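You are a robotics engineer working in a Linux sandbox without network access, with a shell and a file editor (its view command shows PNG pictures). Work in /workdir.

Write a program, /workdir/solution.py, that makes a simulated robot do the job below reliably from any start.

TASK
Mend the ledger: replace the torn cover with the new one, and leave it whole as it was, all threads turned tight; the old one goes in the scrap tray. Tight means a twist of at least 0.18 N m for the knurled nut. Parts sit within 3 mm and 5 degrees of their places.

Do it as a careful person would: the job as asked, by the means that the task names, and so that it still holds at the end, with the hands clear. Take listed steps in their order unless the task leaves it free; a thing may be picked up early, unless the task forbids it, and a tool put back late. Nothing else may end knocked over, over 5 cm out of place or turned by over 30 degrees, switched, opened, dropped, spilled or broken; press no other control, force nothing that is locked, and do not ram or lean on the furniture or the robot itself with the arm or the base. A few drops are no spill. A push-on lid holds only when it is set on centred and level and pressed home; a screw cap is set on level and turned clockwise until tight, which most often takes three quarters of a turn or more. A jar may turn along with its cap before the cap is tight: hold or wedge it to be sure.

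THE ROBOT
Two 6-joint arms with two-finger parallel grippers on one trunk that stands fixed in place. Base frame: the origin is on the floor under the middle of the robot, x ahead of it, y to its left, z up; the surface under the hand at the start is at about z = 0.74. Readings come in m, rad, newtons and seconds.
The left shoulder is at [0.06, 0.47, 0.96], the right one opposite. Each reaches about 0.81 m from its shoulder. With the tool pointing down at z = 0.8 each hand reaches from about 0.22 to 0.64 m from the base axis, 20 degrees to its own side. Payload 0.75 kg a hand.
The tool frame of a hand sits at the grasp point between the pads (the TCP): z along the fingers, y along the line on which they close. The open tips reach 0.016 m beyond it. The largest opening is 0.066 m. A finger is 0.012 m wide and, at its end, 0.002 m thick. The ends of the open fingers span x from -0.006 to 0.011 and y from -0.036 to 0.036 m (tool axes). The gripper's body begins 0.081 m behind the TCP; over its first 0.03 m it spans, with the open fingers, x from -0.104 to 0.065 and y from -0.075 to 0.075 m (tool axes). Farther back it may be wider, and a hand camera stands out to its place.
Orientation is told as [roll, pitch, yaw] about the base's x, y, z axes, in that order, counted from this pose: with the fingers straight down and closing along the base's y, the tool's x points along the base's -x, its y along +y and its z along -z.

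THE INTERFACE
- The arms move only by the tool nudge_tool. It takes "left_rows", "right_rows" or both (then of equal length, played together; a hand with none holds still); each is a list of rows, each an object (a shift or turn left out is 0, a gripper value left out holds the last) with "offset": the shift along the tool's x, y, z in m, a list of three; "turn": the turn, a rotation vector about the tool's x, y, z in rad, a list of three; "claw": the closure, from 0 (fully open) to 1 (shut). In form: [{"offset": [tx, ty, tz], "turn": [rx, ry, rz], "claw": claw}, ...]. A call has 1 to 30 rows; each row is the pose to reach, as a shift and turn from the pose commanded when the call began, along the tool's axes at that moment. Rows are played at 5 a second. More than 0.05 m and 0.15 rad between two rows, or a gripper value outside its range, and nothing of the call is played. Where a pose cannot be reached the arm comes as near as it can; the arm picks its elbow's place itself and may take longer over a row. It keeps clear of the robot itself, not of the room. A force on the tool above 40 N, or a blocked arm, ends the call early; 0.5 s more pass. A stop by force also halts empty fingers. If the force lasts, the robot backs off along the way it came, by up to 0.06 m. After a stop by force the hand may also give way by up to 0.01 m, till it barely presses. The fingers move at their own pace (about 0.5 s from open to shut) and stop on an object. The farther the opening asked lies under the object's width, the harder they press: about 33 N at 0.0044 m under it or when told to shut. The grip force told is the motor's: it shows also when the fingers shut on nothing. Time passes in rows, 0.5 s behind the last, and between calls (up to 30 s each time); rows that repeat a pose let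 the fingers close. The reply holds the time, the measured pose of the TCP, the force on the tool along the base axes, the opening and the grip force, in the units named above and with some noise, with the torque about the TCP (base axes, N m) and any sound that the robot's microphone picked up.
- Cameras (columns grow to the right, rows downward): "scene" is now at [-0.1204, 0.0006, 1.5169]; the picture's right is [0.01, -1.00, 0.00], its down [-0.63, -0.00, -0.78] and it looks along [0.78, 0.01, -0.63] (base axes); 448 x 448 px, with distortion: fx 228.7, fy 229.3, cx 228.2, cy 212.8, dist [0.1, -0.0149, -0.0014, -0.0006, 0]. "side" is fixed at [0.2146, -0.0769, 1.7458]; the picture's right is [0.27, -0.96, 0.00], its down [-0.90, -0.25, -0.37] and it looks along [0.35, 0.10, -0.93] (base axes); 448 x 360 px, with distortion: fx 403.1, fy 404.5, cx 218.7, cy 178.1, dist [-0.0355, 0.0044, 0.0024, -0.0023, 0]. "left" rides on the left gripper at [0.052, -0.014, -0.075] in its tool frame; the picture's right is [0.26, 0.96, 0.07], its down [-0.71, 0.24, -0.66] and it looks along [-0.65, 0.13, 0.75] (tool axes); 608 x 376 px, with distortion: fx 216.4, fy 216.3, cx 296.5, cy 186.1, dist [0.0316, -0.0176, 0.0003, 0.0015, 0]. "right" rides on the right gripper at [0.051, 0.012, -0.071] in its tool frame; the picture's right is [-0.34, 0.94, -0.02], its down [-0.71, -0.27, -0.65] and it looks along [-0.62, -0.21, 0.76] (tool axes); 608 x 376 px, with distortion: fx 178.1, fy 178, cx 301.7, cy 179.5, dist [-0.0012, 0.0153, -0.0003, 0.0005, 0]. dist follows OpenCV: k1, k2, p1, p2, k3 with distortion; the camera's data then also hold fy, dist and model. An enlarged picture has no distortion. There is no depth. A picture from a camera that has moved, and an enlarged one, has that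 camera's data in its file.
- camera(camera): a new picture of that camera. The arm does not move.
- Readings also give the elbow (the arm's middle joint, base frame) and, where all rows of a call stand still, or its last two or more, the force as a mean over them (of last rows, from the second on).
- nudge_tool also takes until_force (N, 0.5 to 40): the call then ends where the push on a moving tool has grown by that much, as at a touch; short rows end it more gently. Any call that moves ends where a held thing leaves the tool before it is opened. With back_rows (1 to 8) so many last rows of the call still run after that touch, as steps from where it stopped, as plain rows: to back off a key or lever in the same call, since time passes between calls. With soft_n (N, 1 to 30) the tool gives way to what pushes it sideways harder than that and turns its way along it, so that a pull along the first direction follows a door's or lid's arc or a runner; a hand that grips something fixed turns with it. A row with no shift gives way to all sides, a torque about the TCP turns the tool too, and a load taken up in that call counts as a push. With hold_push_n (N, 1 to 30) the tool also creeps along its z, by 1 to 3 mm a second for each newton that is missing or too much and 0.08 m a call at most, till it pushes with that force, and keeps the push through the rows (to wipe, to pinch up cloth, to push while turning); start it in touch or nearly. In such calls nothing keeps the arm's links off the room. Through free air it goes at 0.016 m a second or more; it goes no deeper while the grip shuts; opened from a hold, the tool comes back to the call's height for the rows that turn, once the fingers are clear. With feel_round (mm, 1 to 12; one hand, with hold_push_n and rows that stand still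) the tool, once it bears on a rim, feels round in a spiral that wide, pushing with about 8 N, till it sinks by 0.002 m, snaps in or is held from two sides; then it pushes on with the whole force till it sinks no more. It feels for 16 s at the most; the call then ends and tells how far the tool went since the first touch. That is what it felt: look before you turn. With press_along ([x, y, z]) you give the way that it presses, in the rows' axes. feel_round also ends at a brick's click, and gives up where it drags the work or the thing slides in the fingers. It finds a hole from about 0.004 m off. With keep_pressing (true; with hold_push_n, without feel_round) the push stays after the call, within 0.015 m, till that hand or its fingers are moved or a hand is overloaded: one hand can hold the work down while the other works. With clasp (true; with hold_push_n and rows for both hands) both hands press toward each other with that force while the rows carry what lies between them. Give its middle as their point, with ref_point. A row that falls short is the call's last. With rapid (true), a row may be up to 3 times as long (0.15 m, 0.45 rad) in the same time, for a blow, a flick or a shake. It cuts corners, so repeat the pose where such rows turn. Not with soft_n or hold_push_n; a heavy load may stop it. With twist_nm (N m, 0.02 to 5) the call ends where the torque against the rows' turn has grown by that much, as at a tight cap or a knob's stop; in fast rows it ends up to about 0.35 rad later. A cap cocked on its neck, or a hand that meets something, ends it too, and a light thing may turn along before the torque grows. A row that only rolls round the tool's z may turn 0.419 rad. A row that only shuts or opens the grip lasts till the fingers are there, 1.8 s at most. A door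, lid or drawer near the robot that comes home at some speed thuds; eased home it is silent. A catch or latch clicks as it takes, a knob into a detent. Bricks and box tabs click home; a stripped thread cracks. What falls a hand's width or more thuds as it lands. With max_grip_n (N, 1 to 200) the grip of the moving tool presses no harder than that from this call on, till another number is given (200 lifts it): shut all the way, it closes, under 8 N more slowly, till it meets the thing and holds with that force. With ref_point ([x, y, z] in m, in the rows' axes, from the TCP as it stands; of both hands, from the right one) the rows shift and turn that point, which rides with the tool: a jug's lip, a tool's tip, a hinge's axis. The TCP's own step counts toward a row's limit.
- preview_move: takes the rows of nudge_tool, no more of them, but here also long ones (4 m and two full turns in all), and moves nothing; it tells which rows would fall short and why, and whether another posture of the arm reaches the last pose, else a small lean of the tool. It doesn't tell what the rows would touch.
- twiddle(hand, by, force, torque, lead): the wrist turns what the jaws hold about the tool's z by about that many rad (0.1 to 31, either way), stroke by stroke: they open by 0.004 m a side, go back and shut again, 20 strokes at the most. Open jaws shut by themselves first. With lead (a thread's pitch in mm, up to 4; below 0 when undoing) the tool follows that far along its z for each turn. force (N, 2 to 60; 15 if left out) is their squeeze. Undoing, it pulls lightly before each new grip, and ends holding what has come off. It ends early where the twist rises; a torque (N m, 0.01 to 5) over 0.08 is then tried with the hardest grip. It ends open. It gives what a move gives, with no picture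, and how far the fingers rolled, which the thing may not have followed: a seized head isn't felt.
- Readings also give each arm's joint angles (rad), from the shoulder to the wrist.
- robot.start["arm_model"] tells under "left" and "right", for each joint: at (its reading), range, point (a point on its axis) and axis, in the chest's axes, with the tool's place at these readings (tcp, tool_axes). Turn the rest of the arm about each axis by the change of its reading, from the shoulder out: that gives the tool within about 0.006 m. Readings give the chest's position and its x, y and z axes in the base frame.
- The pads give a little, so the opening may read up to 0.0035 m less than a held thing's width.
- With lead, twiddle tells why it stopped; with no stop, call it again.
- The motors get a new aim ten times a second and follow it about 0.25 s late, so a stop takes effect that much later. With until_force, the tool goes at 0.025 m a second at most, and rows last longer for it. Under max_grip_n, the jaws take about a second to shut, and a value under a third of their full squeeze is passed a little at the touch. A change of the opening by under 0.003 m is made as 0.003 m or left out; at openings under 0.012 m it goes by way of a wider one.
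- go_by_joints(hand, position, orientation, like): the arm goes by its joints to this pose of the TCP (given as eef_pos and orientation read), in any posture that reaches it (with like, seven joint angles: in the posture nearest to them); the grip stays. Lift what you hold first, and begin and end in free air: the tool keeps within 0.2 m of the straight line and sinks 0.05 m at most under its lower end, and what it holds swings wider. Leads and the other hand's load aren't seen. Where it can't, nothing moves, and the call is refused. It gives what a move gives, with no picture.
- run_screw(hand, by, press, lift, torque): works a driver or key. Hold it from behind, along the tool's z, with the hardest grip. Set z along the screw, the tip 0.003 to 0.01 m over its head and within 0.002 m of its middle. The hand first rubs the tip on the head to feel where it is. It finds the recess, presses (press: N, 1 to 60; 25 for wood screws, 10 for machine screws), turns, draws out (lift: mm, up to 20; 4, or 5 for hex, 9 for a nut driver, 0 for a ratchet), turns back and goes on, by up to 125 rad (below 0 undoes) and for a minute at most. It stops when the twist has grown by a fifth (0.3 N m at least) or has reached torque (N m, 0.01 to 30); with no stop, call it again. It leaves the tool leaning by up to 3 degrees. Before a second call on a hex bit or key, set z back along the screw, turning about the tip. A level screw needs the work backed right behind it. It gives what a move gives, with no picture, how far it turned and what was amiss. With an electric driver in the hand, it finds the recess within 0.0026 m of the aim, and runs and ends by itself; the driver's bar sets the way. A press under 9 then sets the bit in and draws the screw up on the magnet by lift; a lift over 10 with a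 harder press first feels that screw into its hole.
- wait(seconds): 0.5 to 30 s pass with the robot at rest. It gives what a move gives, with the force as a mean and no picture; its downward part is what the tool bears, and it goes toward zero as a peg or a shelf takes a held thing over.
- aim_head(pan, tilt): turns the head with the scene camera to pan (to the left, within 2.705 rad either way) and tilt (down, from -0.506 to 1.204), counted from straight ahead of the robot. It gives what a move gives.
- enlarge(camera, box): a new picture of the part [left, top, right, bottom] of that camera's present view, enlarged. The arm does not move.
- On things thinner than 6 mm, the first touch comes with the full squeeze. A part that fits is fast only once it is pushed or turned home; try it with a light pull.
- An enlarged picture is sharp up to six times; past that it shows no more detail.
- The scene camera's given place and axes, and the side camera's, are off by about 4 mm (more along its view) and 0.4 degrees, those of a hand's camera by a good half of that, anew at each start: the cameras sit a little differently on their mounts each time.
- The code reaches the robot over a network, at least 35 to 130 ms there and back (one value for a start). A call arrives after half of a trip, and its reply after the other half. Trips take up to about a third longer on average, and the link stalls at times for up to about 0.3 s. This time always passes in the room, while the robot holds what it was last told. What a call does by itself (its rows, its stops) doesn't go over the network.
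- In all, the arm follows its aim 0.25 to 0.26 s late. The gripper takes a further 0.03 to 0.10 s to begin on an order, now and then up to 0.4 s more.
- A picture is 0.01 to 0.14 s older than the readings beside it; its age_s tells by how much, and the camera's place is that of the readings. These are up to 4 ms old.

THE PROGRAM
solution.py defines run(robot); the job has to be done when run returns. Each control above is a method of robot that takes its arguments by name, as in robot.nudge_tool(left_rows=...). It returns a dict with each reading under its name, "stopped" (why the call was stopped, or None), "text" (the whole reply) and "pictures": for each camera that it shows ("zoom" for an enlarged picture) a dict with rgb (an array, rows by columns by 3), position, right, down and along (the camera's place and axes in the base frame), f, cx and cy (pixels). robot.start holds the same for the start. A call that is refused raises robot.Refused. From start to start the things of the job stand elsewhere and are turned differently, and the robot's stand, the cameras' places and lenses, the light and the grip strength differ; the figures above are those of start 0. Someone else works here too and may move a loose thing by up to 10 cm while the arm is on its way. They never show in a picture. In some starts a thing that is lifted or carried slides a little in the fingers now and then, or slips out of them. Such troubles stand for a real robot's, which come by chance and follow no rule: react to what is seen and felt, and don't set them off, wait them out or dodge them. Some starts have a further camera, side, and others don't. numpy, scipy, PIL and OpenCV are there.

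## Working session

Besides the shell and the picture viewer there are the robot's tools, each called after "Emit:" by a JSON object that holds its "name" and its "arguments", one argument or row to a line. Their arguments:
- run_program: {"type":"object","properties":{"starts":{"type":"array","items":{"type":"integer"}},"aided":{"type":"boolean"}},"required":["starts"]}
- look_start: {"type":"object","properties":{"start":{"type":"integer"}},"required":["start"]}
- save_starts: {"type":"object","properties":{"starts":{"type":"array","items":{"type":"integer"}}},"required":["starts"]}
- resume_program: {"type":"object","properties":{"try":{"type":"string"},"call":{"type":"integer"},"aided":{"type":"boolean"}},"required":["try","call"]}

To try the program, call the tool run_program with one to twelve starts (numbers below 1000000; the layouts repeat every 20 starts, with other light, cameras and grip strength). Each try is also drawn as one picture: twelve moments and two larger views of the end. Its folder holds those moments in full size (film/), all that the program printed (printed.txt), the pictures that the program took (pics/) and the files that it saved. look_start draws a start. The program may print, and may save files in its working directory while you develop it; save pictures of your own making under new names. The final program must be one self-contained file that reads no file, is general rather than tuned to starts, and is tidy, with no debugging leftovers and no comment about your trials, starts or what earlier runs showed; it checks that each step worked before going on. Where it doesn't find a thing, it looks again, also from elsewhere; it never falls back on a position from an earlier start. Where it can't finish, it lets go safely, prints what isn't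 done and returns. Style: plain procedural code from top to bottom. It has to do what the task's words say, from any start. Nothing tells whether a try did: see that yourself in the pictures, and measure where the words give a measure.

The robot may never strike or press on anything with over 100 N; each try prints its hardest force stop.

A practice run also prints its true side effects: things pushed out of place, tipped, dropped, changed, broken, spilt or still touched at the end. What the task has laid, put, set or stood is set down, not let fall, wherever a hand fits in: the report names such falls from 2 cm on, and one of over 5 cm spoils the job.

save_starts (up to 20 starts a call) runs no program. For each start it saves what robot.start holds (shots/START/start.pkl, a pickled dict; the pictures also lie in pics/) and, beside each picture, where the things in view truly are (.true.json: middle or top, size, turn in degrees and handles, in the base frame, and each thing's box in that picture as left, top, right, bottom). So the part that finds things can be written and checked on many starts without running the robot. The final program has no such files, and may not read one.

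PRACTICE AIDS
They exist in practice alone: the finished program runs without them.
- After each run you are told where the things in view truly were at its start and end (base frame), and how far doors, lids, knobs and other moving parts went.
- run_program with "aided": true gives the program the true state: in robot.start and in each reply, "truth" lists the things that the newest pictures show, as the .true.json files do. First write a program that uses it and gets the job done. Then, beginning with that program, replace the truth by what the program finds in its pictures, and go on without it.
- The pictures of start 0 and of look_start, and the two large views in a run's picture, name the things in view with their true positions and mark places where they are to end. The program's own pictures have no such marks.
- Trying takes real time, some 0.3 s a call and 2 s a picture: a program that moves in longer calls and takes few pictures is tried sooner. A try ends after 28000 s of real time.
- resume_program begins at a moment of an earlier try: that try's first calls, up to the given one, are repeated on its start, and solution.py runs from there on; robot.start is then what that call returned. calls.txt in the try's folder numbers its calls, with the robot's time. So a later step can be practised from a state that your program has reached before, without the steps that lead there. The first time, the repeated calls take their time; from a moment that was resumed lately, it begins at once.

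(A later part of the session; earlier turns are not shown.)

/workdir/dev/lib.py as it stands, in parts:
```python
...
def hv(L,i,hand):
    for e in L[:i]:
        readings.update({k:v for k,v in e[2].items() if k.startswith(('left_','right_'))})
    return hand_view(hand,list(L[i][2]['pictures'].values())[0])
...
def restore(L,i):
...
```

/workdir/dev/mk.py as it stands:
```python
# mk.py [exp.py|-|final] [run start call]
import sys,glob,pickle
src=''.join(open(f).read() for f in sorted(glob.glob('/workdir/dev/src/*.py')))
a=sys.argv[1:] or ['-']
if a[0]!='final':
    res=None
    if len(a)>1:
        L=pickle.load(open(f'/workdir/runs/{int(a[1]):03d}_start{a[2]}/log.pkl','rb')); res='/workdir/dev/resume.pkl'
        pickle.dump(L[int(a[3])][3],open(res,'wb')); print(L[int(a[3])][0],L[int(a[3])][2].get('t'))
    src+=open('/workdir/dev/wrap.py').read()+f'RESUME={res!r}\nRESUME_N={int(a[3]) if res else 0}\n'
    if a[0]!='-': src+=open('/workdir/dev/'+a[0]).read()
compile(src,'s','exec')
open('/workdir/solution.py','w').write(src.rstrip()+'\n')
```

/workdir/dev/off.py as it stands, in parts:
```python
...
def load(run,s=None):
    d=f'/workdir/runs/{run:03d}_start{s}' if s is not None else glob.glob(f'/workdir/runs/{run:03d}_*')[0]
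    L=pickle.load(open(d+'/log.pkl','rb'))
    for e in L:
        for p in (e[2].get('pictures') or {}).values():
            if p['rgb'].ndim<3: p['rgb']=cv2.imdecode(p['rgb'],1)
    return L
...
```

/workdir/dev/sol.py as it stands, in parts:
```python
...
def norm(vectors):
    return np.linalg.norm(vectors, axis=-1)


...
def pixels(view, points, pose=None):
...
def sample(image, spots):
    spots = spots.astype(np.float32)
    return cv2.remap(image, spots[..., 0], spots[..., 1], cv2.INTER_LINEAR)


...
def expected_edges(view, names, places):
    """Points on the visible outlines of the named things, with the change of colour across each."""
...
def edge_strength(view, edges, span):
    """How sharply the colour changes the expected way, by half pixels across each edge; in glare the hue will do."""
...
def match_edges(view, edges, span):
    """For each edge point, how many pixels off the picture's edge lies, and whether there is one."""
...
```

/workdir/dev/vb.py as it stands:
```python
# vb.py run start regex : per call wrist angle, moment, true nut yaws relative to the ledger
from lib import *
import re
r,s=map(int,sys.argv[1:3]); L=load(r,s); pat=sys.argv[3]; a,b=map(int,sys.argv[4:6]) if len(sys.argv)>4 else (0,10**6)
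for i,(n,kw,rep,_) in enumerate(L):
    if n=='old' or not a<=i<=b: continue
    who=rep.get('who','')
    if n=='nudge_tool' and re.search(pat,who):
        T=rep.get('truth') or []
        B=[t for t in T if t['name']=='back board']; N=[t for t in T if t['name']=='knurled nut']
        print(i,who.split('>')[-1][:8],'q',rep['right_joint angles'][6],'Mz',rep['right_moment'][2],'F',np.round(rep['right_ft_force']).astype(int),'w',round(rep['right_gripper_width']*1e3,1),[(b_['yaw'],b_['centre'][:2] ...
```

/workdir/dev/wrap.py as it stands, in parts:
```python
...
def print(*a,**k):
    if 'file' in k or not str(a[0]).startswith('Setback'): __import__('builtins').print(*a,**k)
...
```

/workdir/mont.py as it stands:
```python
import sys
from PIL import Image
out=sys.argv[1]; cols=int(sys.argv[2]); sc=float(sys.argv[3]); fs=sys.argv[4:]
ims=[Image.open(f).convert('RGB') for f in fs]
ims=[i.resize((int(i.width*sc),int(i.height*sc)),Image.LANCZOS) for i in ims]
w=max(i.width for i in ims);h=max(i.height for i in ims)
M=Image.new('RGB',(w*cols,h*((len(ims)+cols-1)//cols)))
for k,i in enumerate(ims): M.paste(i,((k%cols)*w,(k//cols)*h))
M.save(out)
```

```bash
cd /workdir/dev; python vb.py 56 216 'tighten' 546 556; echo; python vb.py 56 216 'tighten' 728 755; python v.py 56 216 425 760 NOTHING | head -30; cat src/k_covers.py | head -75; python /workdir/mont.py /workdir/pics/a.png 2 1.0 /workdir/runs/056_start210/fits/0098_new.jpg /workdir/runs/056_start210/fits/0101_new.jpg /workdir/runs/056_start210/fits/0121_new.jpg /workdir/runs/056_start210/fits/0093_new.jpg
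```

```text
546 twist_af q -1.883 Mz 0.28 F [-1 -1  0] w 27.6 [(-106.0, [0.441, -0.053])] [-150.0, -81.0]
547 twist_af q -1.822 Mz 0.24 F [ 6  9 -4] w 27.6 [(-106.0, [0.441, -0.053])] [-153.0, -81.0]
548 twist_af q -1.765 Mz 0.31 F [ 5  6 -5] w 27.6 [(-106.0, [0.441, -0.053])] [-156.0, -81.0]
549 twist_af q -1.703 Mz 0.26 F [ 8  9 -4] w 27.6 [(-106.0, [0.441, -0.053])] [-160.0, -81.0]
550 twist_af q -1.646 Mz 0.42 F [ 9 10 -2] w 27.6 [(-106.0, [0.441, -0.053])] [-163.0, -81.0]
551 twist_af q -1.595 Mz 0.46 F [-5 -7  0] w 27.6 [(-106.0, [0.441, -0.053])] [-166.0, -81.0]
552 twist_af q -1.524 Mz 0.46 F [-7 -9  1] w 27.6 [(-106.0, [0.441, -0.053])] [-169.0, -81.0]
553 tighten q -1.405 Mz 0.35 F [-1  0 -3] w 27.6 [(-106.0, [0.441, -0.053])] [-171.0, -81.0]
554 set_open q -1.405 Mz 0.01 F [-1 -2 -2] w 43.7 [(-106.0, [0.441, -0.053])] [-171.0, -81.0]

728 twist_af q -2.752 Mz 0.07 F [-5 -8  1] w 44.4 [(-108.0, [0.439, -0.055])] [-173.0, -52.0]
729 twist_af q -2.698 Mz 0.12 F [-2 -3  0] w 44.4 [(-108.0, [0.439, -0.055])] [-173.0, -52.0]
730 twist_af q -2.656 Mz 0.12 F [-6 -7  2] w 44.4 [(-108.0, [0.439, -0.055])] [-173.0, -52.0]
731 twist_af q -2.601 Mz 0.15 F [3 3 2] w 44.4 [(-108.0, [0.439, -0.055])] [-173.0, -52.0]
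732 set_open q -2.601 Mz 0.04 F [-3 -4  0] w 27.1 [(-107.0, [0.439, -0.056])] [-173.0, -52.0]
733 twist_af q -2.539 Mz 0.15 F [ 0 -2  0] w 27.6 [(-108.0, [0.44, -0.055])] [-73.0, -54.0]
734 twist_af q -2.482 Mz 0.14 F [-7 -8  1] w 27.6 [(-108.0, [0.44, -0.055])] [-77.0, -54.0]
735 twist_af q -2.424 Mz 0.22 F [-2 -2  0] w 27.6 [(-108.0, [0.44, -0.055])] [-80.0, -54.0]
736 twist_af q -2.244 Mz 0.17 F [1 3 1] w 27.6 [(-108.0, [0.44, -0.055])] [-90.0, -54.0]
737 twist_af q -2.063 Mz 0.23 F [2 2 0] w 27.6 [(-108.0, [0.441, -0.055])] [-101.0, -54.0]
738 twist_af q -1.885 Mz 0.19 F [3 4 3] w 27.6 [(-108.0, [0.441, -0.055])] [-111.0, -54.0]
739 twist_af q -1.705 Mz 0.17 F [-4 -3  0] w 27.6 [(-108.0, [0.441, -0.055])] [-121.0, -54.0]
740 twist_af q -1.52 Mz 0.14 F [-4 -4 -1] w 27.6 [(-108.0, [0.441, -0.055])] [-132.0, -54.0]
741 twist_af q -1.344 Mz 0.13 F [-6 -8 -3] w 27.6 [(-108.0, [0.44, -0.056])] [-142.0, -54.0]
742 twist_af q -1.164 Mz 0.15 F [-2 -2 -1] w 27.6 [(-108.0, [0.44, -0.056])] [-152.0, -54.0]
743 twist_af q -0.991 Mz 0.11 F [1 2 0] w 27.6 [(-108.0, [0.44, -0.056])] [-162.0, -54.0]
744 twist_af q -0.805 Mz 0.26 F [-2 -1 -1] w 27.6 [(-108.0, [0.44, -0.056])] [-172.0, -54.0]
745 twist_af q -0.754 Mz 0.39 F [-6 -6  0] w 27.6 [(-108.0, [0.44, -0.056])] [-175.0, -54.0]
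746 twist_af q -0.691 Mz 0.29 F [ 0  0 -1] w 27.6 [(-108.0, [0.44, -0.056])] [-175.0, -54.0]
747 twist_af q -0.623 Mz 0.2 F [3 4 0] w 27.1 [(-108.0, [0.44, -0.056])] [-175.0, -54.0]
748 twist_af q -0.574 Mz 0.28 F [-6 -7  0] w 27.1 [(-108.0, [0.44, -0.056])] [-175.0, -54.0]
749 twist_af q -0.513 Mz 0.35 F [-7 -8  1] w 26.9 [(-108.0, [0.44, -0.056])] [-177.0, -54.0]
750 twist_af q -0.456 Mz 0.47 F [-3 -5  0] w 26.9 [(-108.0, [0.44, -0.056])] [-179.0, -54.0]
751 tighten q -0.342 Mz 0.58 F [ 5  4 -1] w 27.1 [(-108.0, [0.44, -0.056])] [177.0, -54.0]
752 set_open q -0.342 Mz 0.08 F [ 0 -2  0] w 44.2 [(-108.0, [0.44, -0.056])] [177.0, -54.0]
    425 TRUE back [ 443  -49  776 -107    0] new  [ 442  -50  787 -107    0] knur [363 -92 862   0   1] knur [ 486 -430  754    0    0] torn [448 280 759  81   0] scra [449 289 750 -98   0]
    426 TRUE knur [ 382 -103  823    0    1]
    427 TRUE knur [ 382 -102  810    0    1]
    428 TRUE knur [ 384 -103  804    0    1] knur [ 486 -430  754    0    0]
    431 TRUE knur [364 -91 861   0   1]
    436 TRUE knur [361 -95 819   0   1]
    437 TRUE knur [361 -92 818   0   1] knur [ 486 -430  754    0    0]
    439 TRUE knur [360 -94 809   0   0]
    460 TRUE knur [359 -97 808   0   0]
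    461 TRUE back [ 440  -51  776 -107    0]
    475 TRUE new  [ 440  -53  787 -107    0] knur [358 -97 805   0   0] knur [ 486 -430  754    0    0]
    575 TRUE knur [ 488 -133  861    0    1]
    578 TRUE knur [ 460 -130  823    0    1]
    579 TRUE knur [359 -99 804   0   0] knur [ 461 -129  810    0    1]
    580 TRUE knur [ 461 -127  804    0    1]
    582 TRUE knur [ 490 -132  861    0    0]
    583 TRUE knur [359 -99 804   0   0]
    587 TRUE knur [ 485 -135  818    0    1]
    588 TRUE knur [ 486 -135  809    0    0]
    592 TRUE back [ 440  -54  776 -106    0]
    611 TRUE knur [ 483 -137  807    0    0]
    612 TRUE knur [357 -99 804   0   0]
    616 TRUE new  [ 439  -56  787 -107    0]
    655 TRUE knur [ 482 -139  804    0    0]
    733 TRUE new  [ 442  -56  787 -109    0]


# ---------------------------------------------------------------- the covers

PITCHES = (0.0, 0.15, 0.3, 0.5)
END_GRASP = (0.06, 0.5)
LOOSE = {"doubt": 0.007, "rise": 0.007, "lean": 0.03, "widest": 3}
NUT_REACH = 0.555


def spine_grasp(hand, cover, back, pitch):
    """A hand's pose across a cover's spine, shifted and leaning back toward the end nearer to its shoulder."""
    turn = np.pi * (cover[:2, 0] @ (cover[:2, 3] - SHOULDER[hand][:2]) < 0)
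    height = 0.005 + 0.016 * np.cos(pitch) + 0.009 * np.sin(pitch)
    return cover @ about(z=turn) @ at(-back, 0, height) @ about(y=-pitch) @ DOWN


def least_pitch(hand, name, *poses):
    """The least lean at which a hand reaches the middle of a cover's spine in all these poses."""
    for pitch in PITCHES:
        if all(overreach(hand, raised(spine_grasp(hand, pose, 0, pitch))) < 0 for pose in poses):
            return pitch
    raise Trouble(f"the {LABELS[name]} is out of reach")


def easy_grasp(name):
    """The right hand's plainest grasp on a loose cover that is in reach and has room beside the ledger, or None."""
    grasps = [(back, pitch) for back in (0.0, 0.025, -0.025) for pitch in PITCHES]
    for grasp in sorted(grasps, key=lambda grasp: abs(grasp[0]) + 0.2 * grasp[1]):
        pose = spine_grasp("right", place[name], *grasp)
        if gap_to("ledger", place["ledger"], pose[:3, 3]) > FINGER_ROOM and overreach("right", raised(pose)) < 0:
            return grasp
    return None


def take_cover(robot, hand, name, back, pitch, **doubts):
    set_opening(robot, hand, SPINE_OPENING)
    move_over(robot, hand, spine_grasp(hand, place[name], back, pitch) @ at(z=-0.07))
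    look(robot, hand, book if name in book else [name], **doubts)
    pose = spine_grasp(hand, place[name], back, pitch)
    seen = place[name]
    glide(robot, hand, pose @ at(z=-0.03), pose @ at(z=-0.002), pace=0.008)
    settle(robot, hand, pose, 0.0015)
    grip(robot, hand, name)
    held[hand] = (name, inv(hand_pose(hand)) @ seen)


def see_cover_held(robot, hand):
    """See how a cover lies in the fingers."""
    name, view = held[hand][0], steady_view(robot, hand)
    ways = freedom(hand_pose(hand) @ at(z=0.01), (0.003, 0.001, 0.002), (0.02, 0.04, 0.02))
    places, share = best_fit(view, [name], ways, 3)
    if share < 0.48:
        raise Trouble(f"the {LABELS[name]} has shifted in the fingers")
    accept(places)
    note_grip(hand, name)


def tipped(pose, angle):
    """The pose of a cover or of the ledger with its spine raised about the free edge."""
    width = 0.144 * size["ledger"][1]
    return pose @ at(y=width) @ about(x=-angle) @ at(y=-width)


def shift_ledger(robot, goal):
    """Drag the ledger to a pose by its cover's spine, which is eased off the table if both nuts hold it."""
    cover, ease = book[1], 0.06 * (book[2:] == ["nut0", "nut1"])
    take_cover(robot, "right", cover, 0, least_pitch("right", "ledger", place[cover], goal @ on_ledger(cover)))
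    first, last, down = (holding_at("right", pose @ on_ledger(cover)) for pose in
                         (tipped(on_table(place["ledger"]), ease), tipped(goal, ease), tipped(goal, ease / 6)))
    del held["right"]
    glide(robot, "right", first, pace=0.003, push=100 * ease * UP)
    glide(robot, "right", last, pace=0.004, push=100 * ease * UP + 2 * unit(last[:3, 3] - first[:3, 3]))
    glide(robot, "right", down, pace=0.003)
    let_go(robot, "right", SPINE_OPENING)
```

View /workdir/pics/a.png

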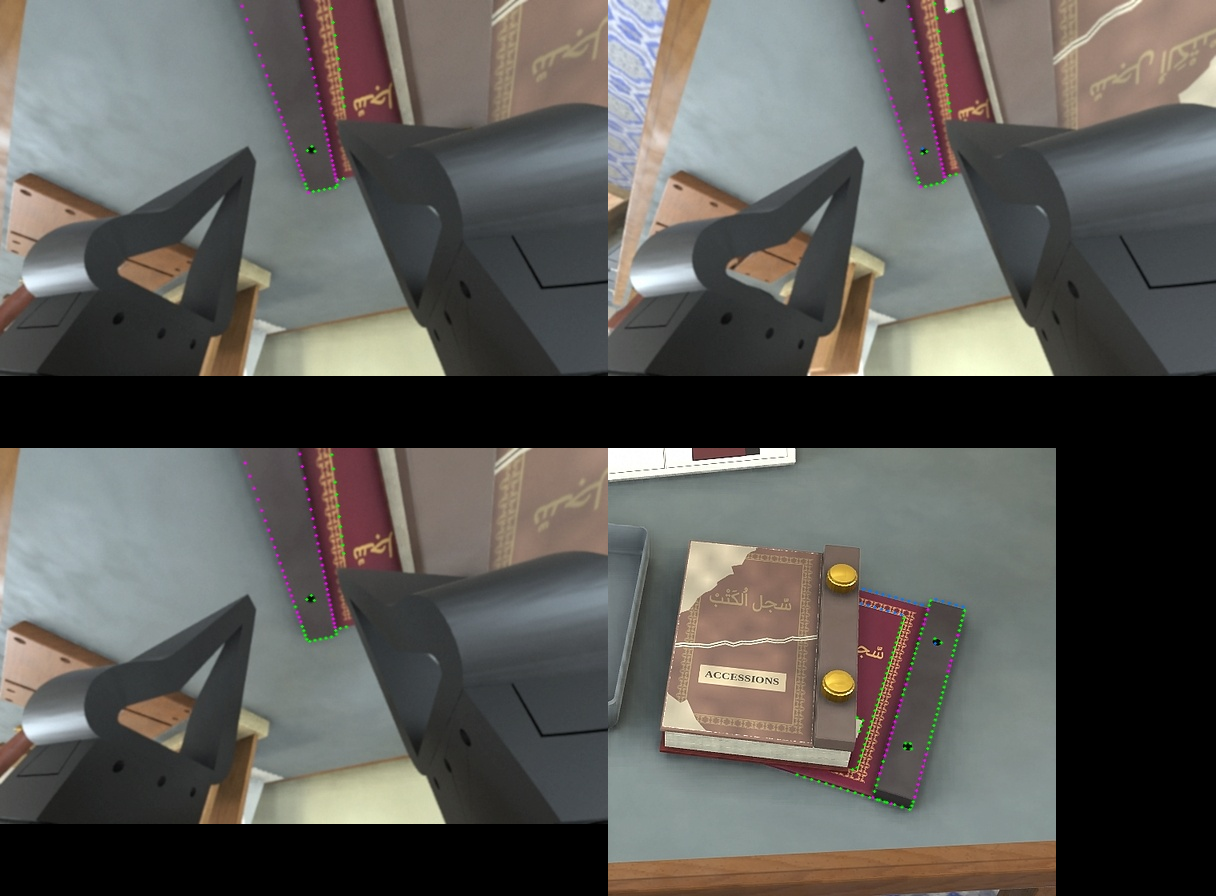

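```bash
cd /workdir/dev; cat src/c_vision.py; cat src/b_shapes.py; cat lib.py
```

```text
# ---------------------------------------------------------------- seeing

def tone(colour):
    return np.log(np.asarray(colour, np.float32) + 15)


def view_of(picture):
    """A picture with its lens and the camera's pose as they are told."""
    pose = np.eye(4)
    pose[:3] = np.transpose([picture[key] for key in ("right", "down", "along", "position")])
    return {"tone": tone(picture["rgb"]), "pose": pose, "dist": picture.get("dist", [0] * 5),
            "focal": np.array([picture["f"], picture.get("fy", picture["f"])]),
            "middle": np.array([picture["cx"], picture["cy"]]),
            "clear": np.pad(np.ones(np.subtract(picture["rgb"].shape[:2], 6), np.float32), 3)}


def pixels(view, points, pose=None):
    local = carry(inv(view["pose"] if pose is None else pose), points)
    depth = np.maximum(local[..., 2], 0.35 * np.hypot(local[..., 0], local[..., 1]))
    x, y = local[..., 0] / depth, local[..., 1] / depth
    k1, k2, p1, p2, k3 = view["dist"]
    r = np.minimum(x * x + y * y, 3.0)
    swell = 1 + r * (k1 + r * (k2 + r * k3))
    bent = np.stack([x * swell + 2 * p1 * x * y + p2 * (r + 2 * x * x),
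                     y * swell + 2 * p2 * x * y + p1 * (r + 2 * y * y)], -1)
    return bent * view["focal"] + view["middle"]


def sample(image, spots):
    spots = spots.astype(np.float32)
    return cv2.remap(image, spots[..., 0], spots[..., 1], cv2.INTER_LINEAR)


def shadow(points, eye, height):
    """Where the sight lines through the points meet a level plane."""
    drop = np.maximum(eye[2] - points[..., 2:], 0.002)
    return eye[:2] + (points[..., :2] - eye[:2]) * (eye[2] - height) / drop


def outlines(places, eye):
    """The outline of each part as the eye sees it, in the order in which they cover each other."""
    found = []
    for name in sorted(places, key=lambda n: places[n][2, 3] + LAYER.get(n, 0)):
        for corners, colour, weight in SHAPES[name]:
            corners = carry(places[name], corners * size[name])
            hull = cv2.convexHull(shadow(corners, eye, eye[2] - 1).astype(np.float32), returnPoints=False)
            found.append((name, corners[hull[:, 0]], tone(colour), weight))
    return found


def expected_edges(view, names, places):
    """Points on the visible outlines of the named things, with the change of colour across each."""
    eye = view["pose"][:3, 3]
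    parts = outlines(places, eye)
    rows = []
    for number, (name, ring, _, weight) in enumerate(parts):
        if name in names and weight:
            steps = np.roll(ring, -1, 0) - ring
            lengths = np.r_[0, np.cumsum(norm(steps))]
            gap = max(7 * norm(ring.mean(0) - eye) / view["focal"][0], lengths[-1] / 160)
            marks = np.arange(gap / 2, lengths[-1], gap)
            side = np.searchsorted(lengths, marks) - 1
            along = unit(steps)[side]
            rows.append(np.c_[ring[side] + along * (marks - lengths[side])[:, None], along,
                              np.tile([number, weight, gap], (len(marks), 1))])
    rows = np.vstack(rows)
    points, along, owner = rows[:, :3], rows[:, 3:6], rows[:, 6].astype(int)
    outward = unit(np.cross(points - eye, along))
    pixel = norm(points - eye)[:, None] / view["focal"][0]
    rays = np.array([points + step * pixel * outward for step in (-0.3, 2, -3.5)]) - eye
    seen = np.full(rays.shape[:2], -1)
    for number, (_, ring, _, _) in enumerate(parts):
        walls = np.cross(ring - eye, np.roll(ring, -1, 0) - ring)
        seen[(rays @ walls.T <= 0).all(-1)] = number
    colours = np.array([part[2] for part in parts] + [tone(GREY)])
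    change = colours[seen[1]] - colours[owner]
    shiny = (colours[owner] == tone(BRASS)).all(1)
    change[shiny] -= change[shiny].mean(1, keepdims=True)
    spots = pixels(view, points)
    spacing = (pixels(view, points + 0.01 * rows[:, 8:] * along) - spots) / 0.01
    things = np.array([part[0] for part in parts])
    sliver = (seen[2] > owner) & ~np.isin(things[seen[2]], list(names))
    keep = ((seen[0] == owner) & (seen[1] < owner) & ~sliver & (norm(change) > 0.12)
            & (unit(points - eye) @ view["pose"][:3, 2] > 0.55) & (sample(view["clear"], spots[None])[0] > 0.99))
    edges = {"point": points, "along": along, "change": change, "pixel": pixel[:, 0], "name": things[owner],
             "normal": unit(spacing)[:, ::-1] * (-1, 1), "weight": rows[:, 7] * np.minimum(norm(spacing) / 5, 1)}
    return {key: value[keep] for key, value in edges.items()}


def freedom(pose, shifts=(0, 0, 0), turns=(0, 0, 0), stretches=()):
    """The ways in which a thing may be off, along the axes of the pose, each at its likely extent."""
    ways = [np.diag([*stretch, 0.0]) for stretch in stretches]
    for axis, shift, turn in zip(np.eye(3), shifts, turns):
        sliding, turning = np.zeros((2, 4, 4))
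        sliding[:3, 3] = shift * axis
        turning[:3, :3] = turn * np.cross(np.eye(3), axis)
        ways += [way for way in (sliding, turning) if way.any()]
    return [pose @ way @ inv(pose) for way in ways]


def moved(places, names, ways, amounts):
    motion = expm(np.tensordot(amounts, ways, 1))
    return {name: motion @ pose if name in names else pose for name, pose in places.items()}


def narrow_down(score, sway, spread):
    """Search by ever tighter random trials; score is told how many pixels the trials still scatter."""
    chance = np.random.default_rng(0)
    best = np.zeros(len(spread))
    for count in (1500, 800, 600, 400, 400, 300, 300, 300, 300, 300):
        scatter = np.sqrt((sway @ spread * sway).sum(1).mean())
        if scatter < 0.8:
            break
        trials = chance.multivariate_normal(best, spread, count)
        elite = trials[np.argsort(-score(trials, scatter))[:25]]
        best, spread = elite[:6].mean(0), np.cov(elite.T) + 0.12 * spread
    return best


def sway_of(view, edges, ways):
    """How many pixels each way moves each edge point across its edge."""
    points = edges["point"]
    return np.transpose([((pixels(view, points + 0.01 * carry(way, points)) - pixels(view, points))
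                          * edges["normal"]).sum(1) / 0.01 for way in ways])


def likeness(change, wanted):
    return 2 * (change * wanted).sum(-1) / (norm(change) ** 2 + norm(wanted) ** 2 + 0.02)


def fit_colours(view, edges, ways):
    """The coarse stage: bring the right colours to the two sides of each edge."""
    edges = {key: value[::1 + len(value) // 130] for key, value in edges.items()}
    pixel = np.median(edges["pixel"])

    def score(trials, scatter):
        reach = max(min(0.7 * scatter, 0.008 / pixel), 2)
        motions = np.tensordot(trials, ways, 1)
        motions = np.eye(4) + motions + motions @ motions / 2
        spots = pixels(view, edges["point"] @ motions[:, :3, :3].transpose(0, 2, 1) + motions[:, None, :3, 3])
        outside, inside = spots + reach * edges["normal"], spots - reach * edges["normal"]
        image = cv2.GaussianBlur(view["tone"], (0, 0), 0.4 * reach)
        alike = likeness(sample(image, outside) - sample(image, inside), edges["change"])
        clear = sample(view["clear"], outside) * sample(view["clear"], inside)
        return (alike * clear + 0.2 * (1 - clear)).mean(1) - 0.003 * norm(trials) ** 2

    return narrow_down(score, sway_of(view, edges, ways), np.eye(len(ways)))


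def edge_strength(view, edges, span):
    """How sharply the colour changes the expected way, by half pixels across each edge; in glare the hue will do."""
    offsets = np.arange(-span - 0.75, span + 0.8, 0.5)
    normal = edges["normal"][:, None]
    lines = pixels(view, edges["point"])[:, None] + normal * offsets[:, None]
    profile = np.exp([sample(view["tone"], lines + k * normal[..., ::-1] * (1, -1)) for k in range(-2, 3)]).mean(0)
    profile /= cv2.blur(profile, (17, 1))
    slope, change = profile[:, 3:] - profile[:, :-3], edges["change"][:, None]
    changes = [change, change - change.mean(-1, keepdims=True)] if view.get("glare") else [change]
    return np.max([(slope * unit(wanted)).sum(-1) / (0.02 + 0.1 * norm(wanted)) for wanted in changes], 0)


def fit_lines(view, edges, ways):
    """The middle stage: lay as many edge points as possible on sharp edges nearby."""
    span = 20
    strength = np.maximum(edge_strength(view, edges, span), 0).astype(np.float32)
    strength = strength ** 2 / (strength ** 2 + 4)
    sway = sway_of(view, edges, ways)
    weights = np.sqrt(edges["weight"])

    def score(trials, scatter):
        width = 1 + 2 * int(0.7 * scatter)
        wide = cv2.blur(cv2.dilate(strength, np.ones((1, width))), (width, 1))
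        columns = np.clip(np.rint(2 * (trials @ sway.T + span)), 0, 4 * span).astype(int)
        return wide[np.arange(len(sway)), columns] @ weights / weights.sum() - 0.002 * norm(trials) ** 2

    return narrow_down(score, sway, inv(np.eye(len(ways)) + sway.T @ sway / len(sway) / 3 ** 2))


def match_edges(view, edges, span):
    """For each edge point, how many pixels off the picture's edge lies, and whether there is one."""
    strength = edge_strength(view, edges, span + 0.5)
    offsets = np.arange(-span, span + 0.1, 0.5)
    before, peak, after = strength[:, :-2], strength[:, 1:-1], strength[:, 2:]
    merit = peak * (peak > 1) * (peak >= before) * (peak > after) * np.exp(-(offsets / span) ** 2)
    pick = np.arange(len(peak)), merit.argmax(1)
    bend = np.minimum(before[pick] + after[pick] - 2 * peak[pick], -1e-6)
    found = merit[pick] > 0
    return np.where(found, offsets[pick[1]] + 0.25 * (before[pick] - after[pick]) / bend, span), found


def edge_noise(edges):
    return np.hypot(0.45, 0.00015 / edges["pixel"])


def fit(views, names, ways, places, start=0.0):
    """Move the named things together till their outlines lie on those in the pictures.

    Returns the new places, the share of the expected edge points that were found, and their number.
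    Half of the share goes by the direction in which the edges match worst.
    """
    amounts = np.zeros(len(ways)) + start
    for stage in (fit_colours, fit_lines):
        edges = expected_edges(views[0], names, moved(places, names, ways, amounts))
        if len(edges["point"]) < 6:
            return places, 0.0, 0
        amounts += stage(views[0], edges, ways)
    for span in (4, 3, 3):
        rows = []
        for view in views:
            edges = expected_edges(view, names, moved(places, names, ways, amounts))
            if len(edges["point"]):
                gaps, found = match_edges(view, edges, span)
                rows.append(np.c_[np.c_[sway_of(view, edges, ways), gaps] / edge_noise(edges)[:, None],
                                  found, edges["weight"], edges["along"][:, :2]])
        if not rows:
            return places, 0.0, 0
        rows = np.vstack(rows)
        sway, (gaps, found, weights), along = rows[:, :-5], rows[:, -5:-2].T, rows[:, -2:]
        step = np.zeros(len(ways))
        for width in (span, 0.7 * span, 2, 2):
            trust = sway.T * 0.3 * found * weights / (1 + ((gaps - sway @ step) / width) ** 2) ** 2
            step = np.linalg.solve(trust @ sway + np.eye(len(ways)), trust @ gaps - amounts)
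        amounts += step
    matched = found * np.clip(1.5 - abs(gaps - sway @ step) / 3, 0, 1)
    share = np.average(matched, weights=weights)
    extent = np.eye(2) + along.T * weights @ along
    weakest = np.linalg.eigvals(inv(extent) @ (share * np.eye(2) + along.T * weights * matched @ along)).real.min()
    return moved(places, names, ways, amounts), (share + weakest) / 2, weights.sum()


def best_fit(view, names, ways, widest=1):
    """The best of several fits from different beginnings, and its share; the less it moves, the more it counts."""
    chance = np.random.default_rng(0)
    best = (place, 0.0)
    for wider, scatter in [(1, 0)] + [(1, 1)] * 7 + [(widest, 0.3)] + [(widest, 0.6)] * 5:
        if best[1] < 0.8:
            start = chance.normal(0, scatter, len(ways))
            places, share, count = fit([{**view, "glare": True}], names, np.multiply(ways, wider), place, start)
            shift = np.median(norm(corners_of(names, places) - corners_of(names)))
            share += 0.13 - 10 * shift / widest
            best = max(best, (places, share * (count > 15)), key=lambda entry: entry[1])
    return best


def accept(places):
    """Take over fitted places; a stretch in them goes into the thing's size."""
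    for name, pose in places.items():
        stretch = norm(pose[:3, :3].T)
        size[name] = size[name] * stretch
        place[name] = pose_of(pose[:3, 3], turn_of(pose[:3, :3] / stretch))

# ---------------------------------------------------------------- the things

POST_X = (-0.062, 0.062)
BLOCK_TOP = 0.031
SPINE_TOP = 0.016
NUT_TOP = 0.0145
NUT_MIDDLE = np.array([0.0, 0.0, 0.0062])
THREAD_START = 0.0055
POST_TIP = 0.0095
TRAY_RIM = 0.0375
COVER_MIDDLE = (0.0, 0.064, 0.0)

GREY = (140, 140, 140)
BRASS = (205, 160, 45)
RED = (125, 35, 42)
BROWN = (138, 102, 76)
CREAM = (190, 172, 135)


def block(x0, x1, y0, y1, z0, z1):
    return np.array([(x, y, z) for x in (x0, x1) for y in (y0, y1) for z in (z0, z1)])


def drum(radius, z0, z1):
    angles = np.arange(32) * np.pi / 16
    return np.array([(radius * np.cos(a), radius * np.sin(a), z) for a in angles for z in (z0, z1)])


def cover_shape(board, border, label, spine, patches):
    top = 0.004
    parts = [(block(-0.1125, 0.1125, 0.0, 0.144, 0, top), board, 1),
             (block(-0.102, 0.102, 0.026, 0.134, top, top), border, 0),
             (block(-0.0931, 0.0932, 0.0351, 0.125, top, top), board, 0.5),
             (block(-0.0598, -0.0392, 0.0426, 0.1175, top, top), label, 1)]
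    parts += [(np.array([(x, y, top) for x, y in patch]), label, 0) for patch in patches]
    parts += [(block(-0.1121, 0.1121, -0.016, 0.016, 0, SPINE_TOP), spine, 1),
              (block(-0.1121, 0.1121, 0.016, 0.0165, top, SPINE_TOP), spine, 0)]
    parts += [(drum(0.0036, SPINE_TOP, SPINE_TOP) + (x, 0, 0), (22, 18, 18), 1) for x in POST_X]
    return parts


# A shape is a list of convex parts from the bottom up: corners, colour, weight of its outline.
SHAPES = {
    "tray": [(block(-0.14, 0.14, -0.112, 0.112, 0, TRAY_RIM), (108, 108, 109), 0.1),
             (block(-0.14, 0.14, -0.112, 0.112, TRAY_RIM, TRAY_RIM), GREY, 0.5),
             (block(-0.137, 0.137, -0.109, 0.109, TRAY_RIM, TRAY_RIM), (108, 108, 109), 1)],
    "new": cover_shape(RED, (175, 100, 62), (228, 222, 210), (62, 54, 54), []),
    "torn": cover_shape(BROWN, (148, 120, 80), CREAM, (114, 95, 82),
                        [[(0.1125, 0.144), (0.1125, 0.075), (0.01, 0.144)],
                         [(-0.1125, 0.144), (-0.1125, 0.108), (-0.07, 0.144)]]),
    "ledger": [(block(-0.1125, 0.1125, -0.016, 0.144, 0, 0.004), (95, 35, 45), 0.5),
               (block(-0.109, 0.109, -0.0157, 0.139, 0.004, BLOCK_TOP), (185, 175, 158), 0.5)],
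}
for index in (0, 1):
    for kind, foot in (("tip", 0.0), ("post", -SPINE_TOP)):
        SHAPES[f"{kind}{index}"] = [(np.vstack([drum(0.003, foot, 0.0075), drum(0.00185, 0, POST_TIP)]), BRASS, 0.4)]
    SHAPES[f"nut{index}"] = [(np.vstack([drum(0.0133, 0.0005, 0.0118), drum(0.0113, 0, NUT_TOP)]), BRASS, 0.4)]

# Things hide each other in the order of their heights with this added.
LAYER = {"tray": -0.1, "ledger": 0.018, "torn": 0.008, "nut0": 0.003, "nut1": 0.003}

place = {}
size = {name: np.ones(3) for name in SHAPES}

LABELS = {"tray": "scrap tray", "new": "new cover", "torn": "torn cover", "ledger": "ledger",
          "post0": "first post", "post1": "second post", "tip0": "first post's tip", "tip1": "second post's tip",
          "nut0": "first nut", "nut1": "second nut"}


def corners_of(names, places=place):
    return np.vstack([carry(places[name], corners * size[name]) for name in names for corners, _, _ in SHAPES[name]])

import glob,pickle,time,sys
src=''.join(open(f).read() for f in sorted(glob.glob('/workdir/dev/src/*.py')))
open('/workdir/dev/sol.py','w').write(src)
sys.dont_write_bytecode=True
import sol
from sol import *
from off import load,pics,mont,Image
np.set_printoptions(precision=4,suppress=True,linewidth=200)
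def true_places(T,sizes=True):
    g=lambda n:[t for t in T if t['name']==n]
    out={}
    s=(g('torn cover')+g('new cover'))[0]['size'][1]/0.225
    if sizes:
        for n in size: size[n]=np.ones(3)*s
    for n,k in(('torn cover','torn'),('new cover','new')):
        for t in g(n): out[k]=at(*t['centre'])@about(z=np.radians(t['yaw']+90))@at(0,-0.064*s,-0.008*s)
    for t in g('back board'): out['ledger']=at(*t['centre'])@about(z=np.radians(t['yaw']+90))@at(0,-0.064*s,-t['size'][2]/2)
    for i,t in enumerate(sorted(g('knurled nut'),key=lambda t:t['centre'][0])): out[f'nut{i}']=at(*t['centre'])@at(z=-0.0075*s)
    for t in g('scrap tray'):
        if 'top' in t:
            out['tray']=at(*t['top'])@at(z=-0.004)@about(z=np.radians(t['yaw']+90))
            if sizes: size['tray']=np.array([t['size'][1]/0.274,t['size'][0]/0.218,1])
    return out
def draw(view,names,places=None,sc=2,span=3):
    places=place if places is None else places
    im=np.clip(np.exp(view['tone'])-15,0,255); im[view['clear']<.5]+=(0,0,50); im=cv2.resize(np.clip(im,0,255).astype(np.uint8),None,fx=sc,fy=sc,interpolation=cv2.INTER_CUBIC)
    e=expected_edges(view,names,places)
    if len(e['point']):
        g,f=match_edges(view,e,span)
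        for p,gg,ff in zip(pixels(view,e['point']),g,f):
            cv2.circle(im,tuple((((p+.5)*sc-.5)*16).astype(int)),18,(0,255,0) if ff and abs(gg)<1 else (0,120,255) if ff else (255,0,255),-1,cv2.LINE_AA,4)
    return im
def hv(L,i,hand):
    for e in L[:i]:
        readings.update({k:v for k,v in e[2].items() if k.startswith(('left_','right_'))})
    return hand_view(hand,list(L[i][2]['pictures'].values())[0])
def rgb(view):
    im=np.clip(np.exp(view['tone'])-15,0,255); im[view['clear']<.5]+=(0,0,60); return im
def restore(L,i):
    for e in L[:i+1]:
        readings.update({k:v for k,v in e[2].items() if k.startswith(('left_','right_'))})
    st=L[i][3] or L[i-1][3]
    for k,v in st.items():
        g=getattr(sol,k)
        if isinstance(g,list): g[:]=v
        else:
            if k!='table': g.clear()
            g.update(v)
def wire(view,names,places=None,sc=1):
    places=place if places is None else places
    im=cv2.resize(np.clip(rgb(view),0,255).astype(np.uint8),None,fx=sc,fy=sc,interpolation=cv2.INTER_CUBIC)
    for n,ring,_,_ in outlines({n:places[n] for n in names},view['pose'][:3,3]):
        cv2.polylines(im,[(((pixels(view,ring)+.5)*sc-.5)*16).astype(np.int32)],True,(0,255,255),1,cv2.LINE_AA,4)
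    return im
class Replay:
    def __init__(s,L,i): s.L=L; s.i=i
    def __getattr__(s,n):
        def f(**k):
            s.i+=1; assert s.L[s.i-1][0]==n; return s.L[s.i-1][2]
        return f
def room_of(L,which=-1):
    i=[i for i,e in enumerate(L) if e[0]=='camera' and e[2].get('who','').endswith('make_room>take_stock>overview>survey>snap')][which]
    restore(L,i-1); survey(Replay(L,i))
    while 'make_room>take_stock' in L[i+1][2].get('who',''): i+=1
    restore(L,i); map_room()
def room_pic(marks=()):
    im=np.clip(np.exp(table['map'])*140,0,255).astype(np.uint8)
    for key,lim,col in(('top',.5,(255,255,0)),('room',.06,(0,255,0)),('headroom',.1,(0,0,255)),('headroom',.002,(255,0,255))):
        cv2.drawContours(im,cv2.findContours(np.uint8(table[key]>lim),cv2.RETR_LIST,1)[0],-1,col,1)
    for m in marks: cv2.circle(im,tuple(((m[:2]-MAP_CORNER)/CELL).astype(int)[::-1]),3,(255,0,0),-1)
    return im[::-1,::-1]
```

```bash
cd /workdir/dev; cat > vj.py <<'E'
# vj.py runs : backward jumps of a nut in tighten / probe
from lib import *
import glob
tot=0
for r in map(int,sys.argv[1:]):
  for d in sorted(glob.glob(f'/workdir/runs/{r:03d}_*/log.pkl')):
    s=int(d.split('start')[1].split('/')[0]); L=pickle.load(open(d,'rb')); last=None
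    for i,(nm,kw,rep,st) in enumerate(L):
        who=rep.get('who','')
        if nm=='nudge_tool' and ('tighten' in who or 'twist_after' in who):
            T=rep.get('truth') or []; N=[t for t in T if t['name']=='knurled nut']
            if not N: continue
            n=min(N,key=lambda t:np.linalg.norm(np.array(t['centre'])-rep['right_eef_pos'])); tot+=1
            if last is not None and i-last[0]<3:
                dd=(n['yaw']-last[1]+180)%360-180
                if dd>4 or dd<-16: print(r,s,i,who.split('>')[-2:],dd,rep['right_moment'][2],rep['right_gripper_width'])
            last=(i,n['yaw'])
print(tot)
E
python vj.py 46 49 52 56
```

```text
46 63 644 ['tighten', 'twist_after'] -23.0 0.14 0.0276
49 72 905 ['tighten', 'set_opening'] 56.0 -0.04 0.0
52 87 613 ['tighten', 'twist_after'] 46.0 0.08 0.0265
56 213 604 ['tighten', 'twist_after'] 38.0 0.08 0.0262
56 216 733 ['tighten', 'twist_after'] 100.0 0.15 0.0276
9990
```

```bash
cd /workdir/dev; cat vf.py; ls *.py | tr '\n' ' '; grep -n "def steady_view" -B32 -A10 src/*.py | cut -d- -f3- | cut -c1-150 | tail -48; cat > t210.py <<'E'
from lib import *
L=load(56,210); restore(L,97); v=hv(L,98,'right'); v['glare']=True
e=expected_edges(v,['new'],place); g,f=match_edges(v,e,3); S=edge_strength(v,e,3).max(1)
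px=pixels(v,e['point'])
for i in range(0,len(px),7):
    prof=np.exp(sample(v['tone'],(px[i]+e['normal'][i]*np.arange(-6,7,3)[:,None])[None]))[0]-15
    print(px[i].round(),e['change'][i].round(2),round(S[i],2),round(e['weight'][i],1),prof.round().astype(int).tolist())
E
python t210.py; sed -n 75,200p src/k_covers.py | grep -n -E "look\(|sees\(|take_cover\(|best_fit"
```

```text
# vf.py runs.. : fit share statistics by caller
from lib import *
import collections,re
R=collections.defaultdict(list)
for run in map(int,sys.argv[1:]):
  for d in glob.glob(f'/workdir/runs/{run:03d}_*'):
    s=int(d.split('start')[1]); L=pickle.load(open(d+'/log.pkl','rb')); best={}
    for l in open(d+'/dbg.txt'):
        m=re.match(r'(\d+) t\d+ +fit (\S+) (\S+) (\d+)',l)
        if m: k=(int(m[1]),re.sub(r'\d','',m[2])); best[k]=max(best.get(k,0),float(m[3]))
    for (i,n),v in best.items():
        w=[x for x in L[i][2]['who'].split('>') if x not in('snap','steady_view','brass_view','close_view','search','find')]
        R['>'.join(w[-2:])+' '+n].append((v,run,s,i))
for k,v in sorted(R.items()):
    v.sort(); print(k,len(v),'med',v[len(v)//2][0],*[f'{a:.2f}@{b}/{c}/{d}' for a,b,c,d in v[:4] if a<.62])
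base.py chk.py e.py e1.py e2.py e3.py e4.py e5.py e6.py ed.py exp_break.py exp_probe.py final_v1.py lib.py mk.py off.py old_j_steps.py sol.py t.py t1.py t10.py t11.py t12.py t13.py t14.py t15.py t16.py t17.py t18.py t19.py t2.py t20.py t21.py t22.py t23.py t24.py t25.py t26.py t27.py t28.py t3.py t4.py t5.py t6.py t7.py t8.py t9.py v.py vb.py vf.py vj.py vk.py vl.py vm.py vr.py vs.py vt.py wrap.py x1.py x10.py x11.py x12.py x2.py x3.py x4.py x5.py x6.py x7.py x8.py x9.py 
# ---------------------------------------------------------------- getting ready

book = ["ledger", "torn", "nut0", "nut1"]

# Hand poses round a thing: outward, sideways, up, and then the turns about these axes.
VANTAGES = [(-0.02, 0, 0.15, 0, 0.2, 0), (0.02, 0, 0.08, 0, 0, 1.3), (0, -0.08, 0.09, -0.35, 0, 0.4),
            (-0.04, 0, 0.07, 0, -0.3, 0), (0, 0.08, 0.09, 0.35, 0, -0.4), (0.02, 0, 0.07, 0, 0, -1.3),
            (0.02, 0, 0.11, 0, 0, -2.6), (-0.02, 0, 0.09, 0, 0.35, 0), (-0.1, 0, 0.17, 0, 0.1, 0),
            (-0.02, 0.08, 0.11, -0.3, 0.15, -0.4), (-0.02, -0.08, 0.11, 0.3, 0.15, 0.4)]


def reach_of(hand, points):
    """How far points lie from a shoulder, seen from above."""
    return norm((points - carry(pose_of(flaws[hand][:3], flaws[hand][3:6]), SHOULDER[hand]))[..., :2])


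def overreach(hand, pose):
    """How far the wrist would lie beyond the arm's easy reach."""
    return norm(wrist_from_shoulder(hand, inv(pose_of(flaws[hand][:3], flaws[hand][3:6])) @ pose)) - 0.585


def within_reach(hand, pose):
    inward = -unit(wrist_from_shoulder(hand, pose) * (1, 1, 0))
    return pose_of(1.1 * max(overreach(hand, pose), 0) * inward) @ pose


src/g_calibrate.py:28:def steady_view(robot, hand):
    act(robot.wait, seconds=0.5)
    return snap(robot, hand)


def calibrate(robot, hand, spot, groups):
    """Look at the things from many sides to learn how the arm's readings are off."""
    names = list(dict.fromkeys(name for members, _ in groups for name in members))
    middle = within_reach(hand, facing(hand, spot)) @ DOWN @ at(x=-0.03)
    views = []
    for x, y, z, roll, pitch, yaw in VANTAGES:
[337. 180.] [0.1  1.13 1.  ] 1.08 1.0 [[67, 47, 51], [66, 48, 51], [75, 70, 73], [91, 95, 95], [106, 112, 110]]
[339.  69.] [0.31 0.83 0.3 ] 4.36 0.5 [[112, 54, 67], [113, 56, 64], [156, 107, 87], [137, 88, 67], [144, 93, 73]]
[336. 178.] [ 0.6  -0.32 -0.19] 0.59 0.7 [[77, 72, 71], [77, 72, 72], [69, 59, 60], [71, 45, 50], [86, 50, 57]]
[328. 145.] [ 0.6  -0.32 -0.19] 0.91 1.0 [[79, 75, 74], [78, 75, 74], [68, 58, 59], [68, 38, 44], [79, 42, 50]]
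[319. 101.] [ 0.6  -0.32 -0.19] 0.9 1.0 [[77, 72, 73], [76, 71, 72], [67, 57, 58], [65, 35, 41], [79, 40, 49]]
[305.  39.] [ 0.6  -0.32 -0.19] 0.9 1.0 [[83, 78, 78], [80, 76, 76], [67, 59, 60], [61, 36, 42], [72, 38, 46]]
[255.  46.] [0.7  0.81 0.81] 0.65 1.0 [[86, 80, 81], [87, 82, 82], [88, 89, 90], [88, 95, 97], [98, 107, 107]]
[279. 111.] [0.7  0.81 0.81] 0.82 1.0 [[77, 73, 73], [78, 74, 73], [81, 82, 83], [89, 97, 97], [98, 106, 108]]
[295. 155.] [0.7  0.81 0.81] 0.78 1.0 [[81, 77, 76], [81, 76, 75], [84, 83, 83], [92, 99, 100], [100, 108, 108]]
[307. 188.] [0.7  0.81 0.81] 1.61 0.9 [[77, 71, 71], [78, 72, 72], [85, 85, 84], [109, 116, 115], [112, 121, 119]]
[315. 151.] [0.73 0.74 0.74] 3.81 1.0 [[17, 15, 15], [12, 11, 11], [50, 47, 48], [79, 75, 74], [81, 76, 75]]
16:    take_cover(robot, "right", "new", *grasp)
70:    take_cover(robot, hand, "torn", *grasp, **LOOSE)
80:    take_cover(robot, "right", "torn", *END_GRASP, rise=0.001, lean=0.01)
92:    take_cover(robot, "left", "torn", 0.075, 0.5, rise=0.004, lean=0.02)
107:    if not sees(robot, "left", ["tray"]):
122:        take_cover(robot, "right", "torn", 0, least_pitch("right", "torn", place["torn"]))
```

```bash
cd /workdir/dev; python mk.py final
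python vf.py 49 52 55 56 | grep -E "sees|held"; sed -n 76,200p src/k_covers.py
```

```text
hand_over>see_cover_held torn 32 med 0.93
lay_in_tray>see_cover_held torn 64 med 0.96
lay_in_tray>sees tray 32 med 0.92
lift_cover>see_cover_held new 4 med 1.06
lift_cover>see_cover_held torn 128 med 1.0
look>sees ledger+ 305 med 0.97 0.57@52/88/650
look>sees new 100 med 0.89 0.30@56/210/301 0.31@56/210/341 0.31@56/210/364 0.32@56/210/221
look>sees torn 65 med 0.92
lower_new_cover>see_cover_held new 34 med 1.06


def draw_near(robot, nut):
    """Drag the ledger back if a nut's post has got beyond the right hand's reach; tells whether it had."""
    if reach_of("right", (place["ledger"] @ on_ledger(nut))[:3, 3]) < NUT_REACH + 0.012:
        return False
    others = [(name, pose, 0.005) for name, pose in place.items() if name not in book]
    shift_ledger(robot, free_pose("right", "ledger", others, NUT_REACH - 0.013))
    return True


def slide_new_cover(robot, grasp, kept_free):
    """Tip the new cover, so that what lies on it slides off, and draw it along the table to a free place."""
    goal = free_pose("right", "new", neighbours("new") + [("ledger", pose, 0.025) for pose in kept_free], 0.54)
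    take_cover(robot, "right", "new", *grasp)
    start = on_table(place["new"])
    path = [tipped(start, 0.2), tipped(between(start, goal, 0.3), 0.34), tipped(goal, 0.34), tipped(goal, 0.07)]
    glide(robot, "right", *(holding_at("right", at(z=-0.003) @ pose) for pose in path), pace=0.008)
    touch_down(robot, "right", holding_at("right", goal))
    let_go(robot, "right", SPINE_OPENING)


def make_room(robot):
    """Get the new cover clear of the ledger, and both within the right hand's reach."""
    take_stock(robot)
    map_room()
    tray = ("tray", place["tray"], 0.005)
    far = max(reach_of("right", place[nut][:3, 3]) for nut in book[2:]) > NUT_REACH
    goal = free_pose("right", "ledger", [tray], NUT_REACH - 0.013) if far else place["ledger"]
    body = footprint("new", place["new"])
    gaps = [gap_to("ledger", pose, body).min() for pose in (place["ledger"], goal)]
    grasp = easy_grasp("new")
    if grasp is None:
        fingers = ("tip0", place["new"], FINGER_ROOM + 0.002)
        shift_ledger(robot, free_pose("right", "ledger", [tray, fingers], 0.65))
    elif min(gaps) < 0.003 or grasp != (0, 0):
        beyond = [place["ledger"] @ at(x, 0.16) for x in (-0.2, 0, 0.2) if gaps[0] < 0]
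        slide_new_cover(robot, grasp, [goal] + beyond)
    elif far:
        shift_ledger(robot, goal)
    else:
        return True
    return False


def lift_cover(robot, hand):
    """Lift the cover in a hand straight up and level it; if it catches on something, lay it back."""
    name, low = held[hand][0], hand_pose(hand)
    lying = place[name]
    glide(robot, hand, at(z=0.04) @ low, pace=0.005)
    see_cover_held(robot, hand)
    if tilt_of(inv(lying) @ place[name]) > 0.12:
        glide(robot, hand, at(z=0.003) @ low, pace=0.005)
        let_go(robot, hand, SPINE_OPENING)
        raise Trouble(f"the {LABELS[name]} catches on something")
    glide(robot, hand, holding_at(hand, at(z=0.085) @ on_table(place[name])), pace=0.008)
    see_cover_held(robot, hand)


def fetch_torn_cover(robot):
    """Take the loose torn cover: by its middle if it may hang on a post, else near an end."""
    posts = np.array([place[post][:3, 3] for post in book[1:]])
    if gap_to("torn", place["torn"], posts).min() < 0.015:
        hand, grasp = "right", (0, least_pitch("right", "torn", place["torn"]))
    elif overreach("right", raised(spine_grasp("right", place["torn"], *END_GRASP))) < 0:
        hand, grasp = "right", END_GRASP
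    else:
        hand, grasp = "left", (0.04, least_pitch("left", "torn", place["torn"]))
    take_cover(robot, hand, "torn", *grasp, **LOOSE)
    lift_cover(robot, hand)


def change_grasp(robot):
    """Lay the torn cover on the pages, clear of the posts, and take it near an end, which leaves the other free."""
    pose = holding_at("right", place["ledger"] @ on_ledger("torn") @ at(y=0.052))
    glide(robot, "right", at(z=0.05) @ pose, at(z=0.02) @ pose, pace=0.01)
    touch_down(robot, "right", pose)
    let_go(robot, "right", SPINE_OPENING)
    take_cover(robot, "right", "torn", *END_GRASP, rise=0.001, lean=0.01)
    lift_cover(robot, "right")


def hand_over(robot):
    """Pass the torn cover from the right hand to the left."""
    if abs(inv(held["right"][1])[0, 3]) < 0.045:
        change_grasp(robot)
    way = np.sign(-held["right"][1][0, 0])
    meeting = at(0.48, 0, table["height"] + 0.09) @ about(z=way * np.pi / 2)
    move_over(robot, "right", holding_at("right", meeting))
    see_cover_held(robot, "right")
    take_cover(robot, "left", "torn", 0.075, 0.5, rise=0.004, lean=0.02)
    let_go(robot, "right", SPINE_OPENING)
    glide(robot, "right", hand_pose("right") @ at(z=-0.07))
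    park(robot, "right")


def lay_in_tray(robot):
    """Lay the torn cover from the left hand on the tray's floor, with room for a finger beside the spine."""
    in_doubt.add("torn")
    see_cover_held(robot, "left")
    tray = place["tray"]
    turn = about(z=np.pi * (held["left"][1][0, 0] * tray[:3, 0] @ (tray[:3, 3] - SHOULDER["left"]) > 0))
    spare = 0.218 * size["tray"][1] - 0.16 * size["torn"][1]
    inside = turn @ at(0, np.clip(0.036 - spare / 2, 0, spare / 2 - 0.007) - 0.064 * size["torn"][1], 0.004)
    move_over(robot, "left", holding_at("left", tray @ inside @ at(0.03, 0.11, 0.08)))
    if not sees(robot, "left", ["tray"]):
        survey(robot)
        find_tray(robot)
    see_cover_held(robot, "left")
    pose = holding_at("left", place["tray"] @ inside)
    glide(robot, "left", at(z=0.075) @ pose, at(z=0.045) @ pose, pace=0.012)
    touch_down(robot, "left", pose)
    let_go(robot, "left", opening("left") + 0.007)
    in_doubt.discard("torn")


def scrap_torn_cover(robot):
    """Lift the torn cover off the posts by its middle, where it can't cock on them, and lay it in the tray."""
    if "torn" in book:
        take_stock(robot)
        take_cover(robot, "right", "torn", 0, least_pitch("right", "torn", place["torn"]))
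        book[:] = ["ledger", "post0", "post1"]
        place.update(post0=place.pop("tip0"), post1=place.pop("tip1"))
        lift_cover(robot, "right")
    else:
```

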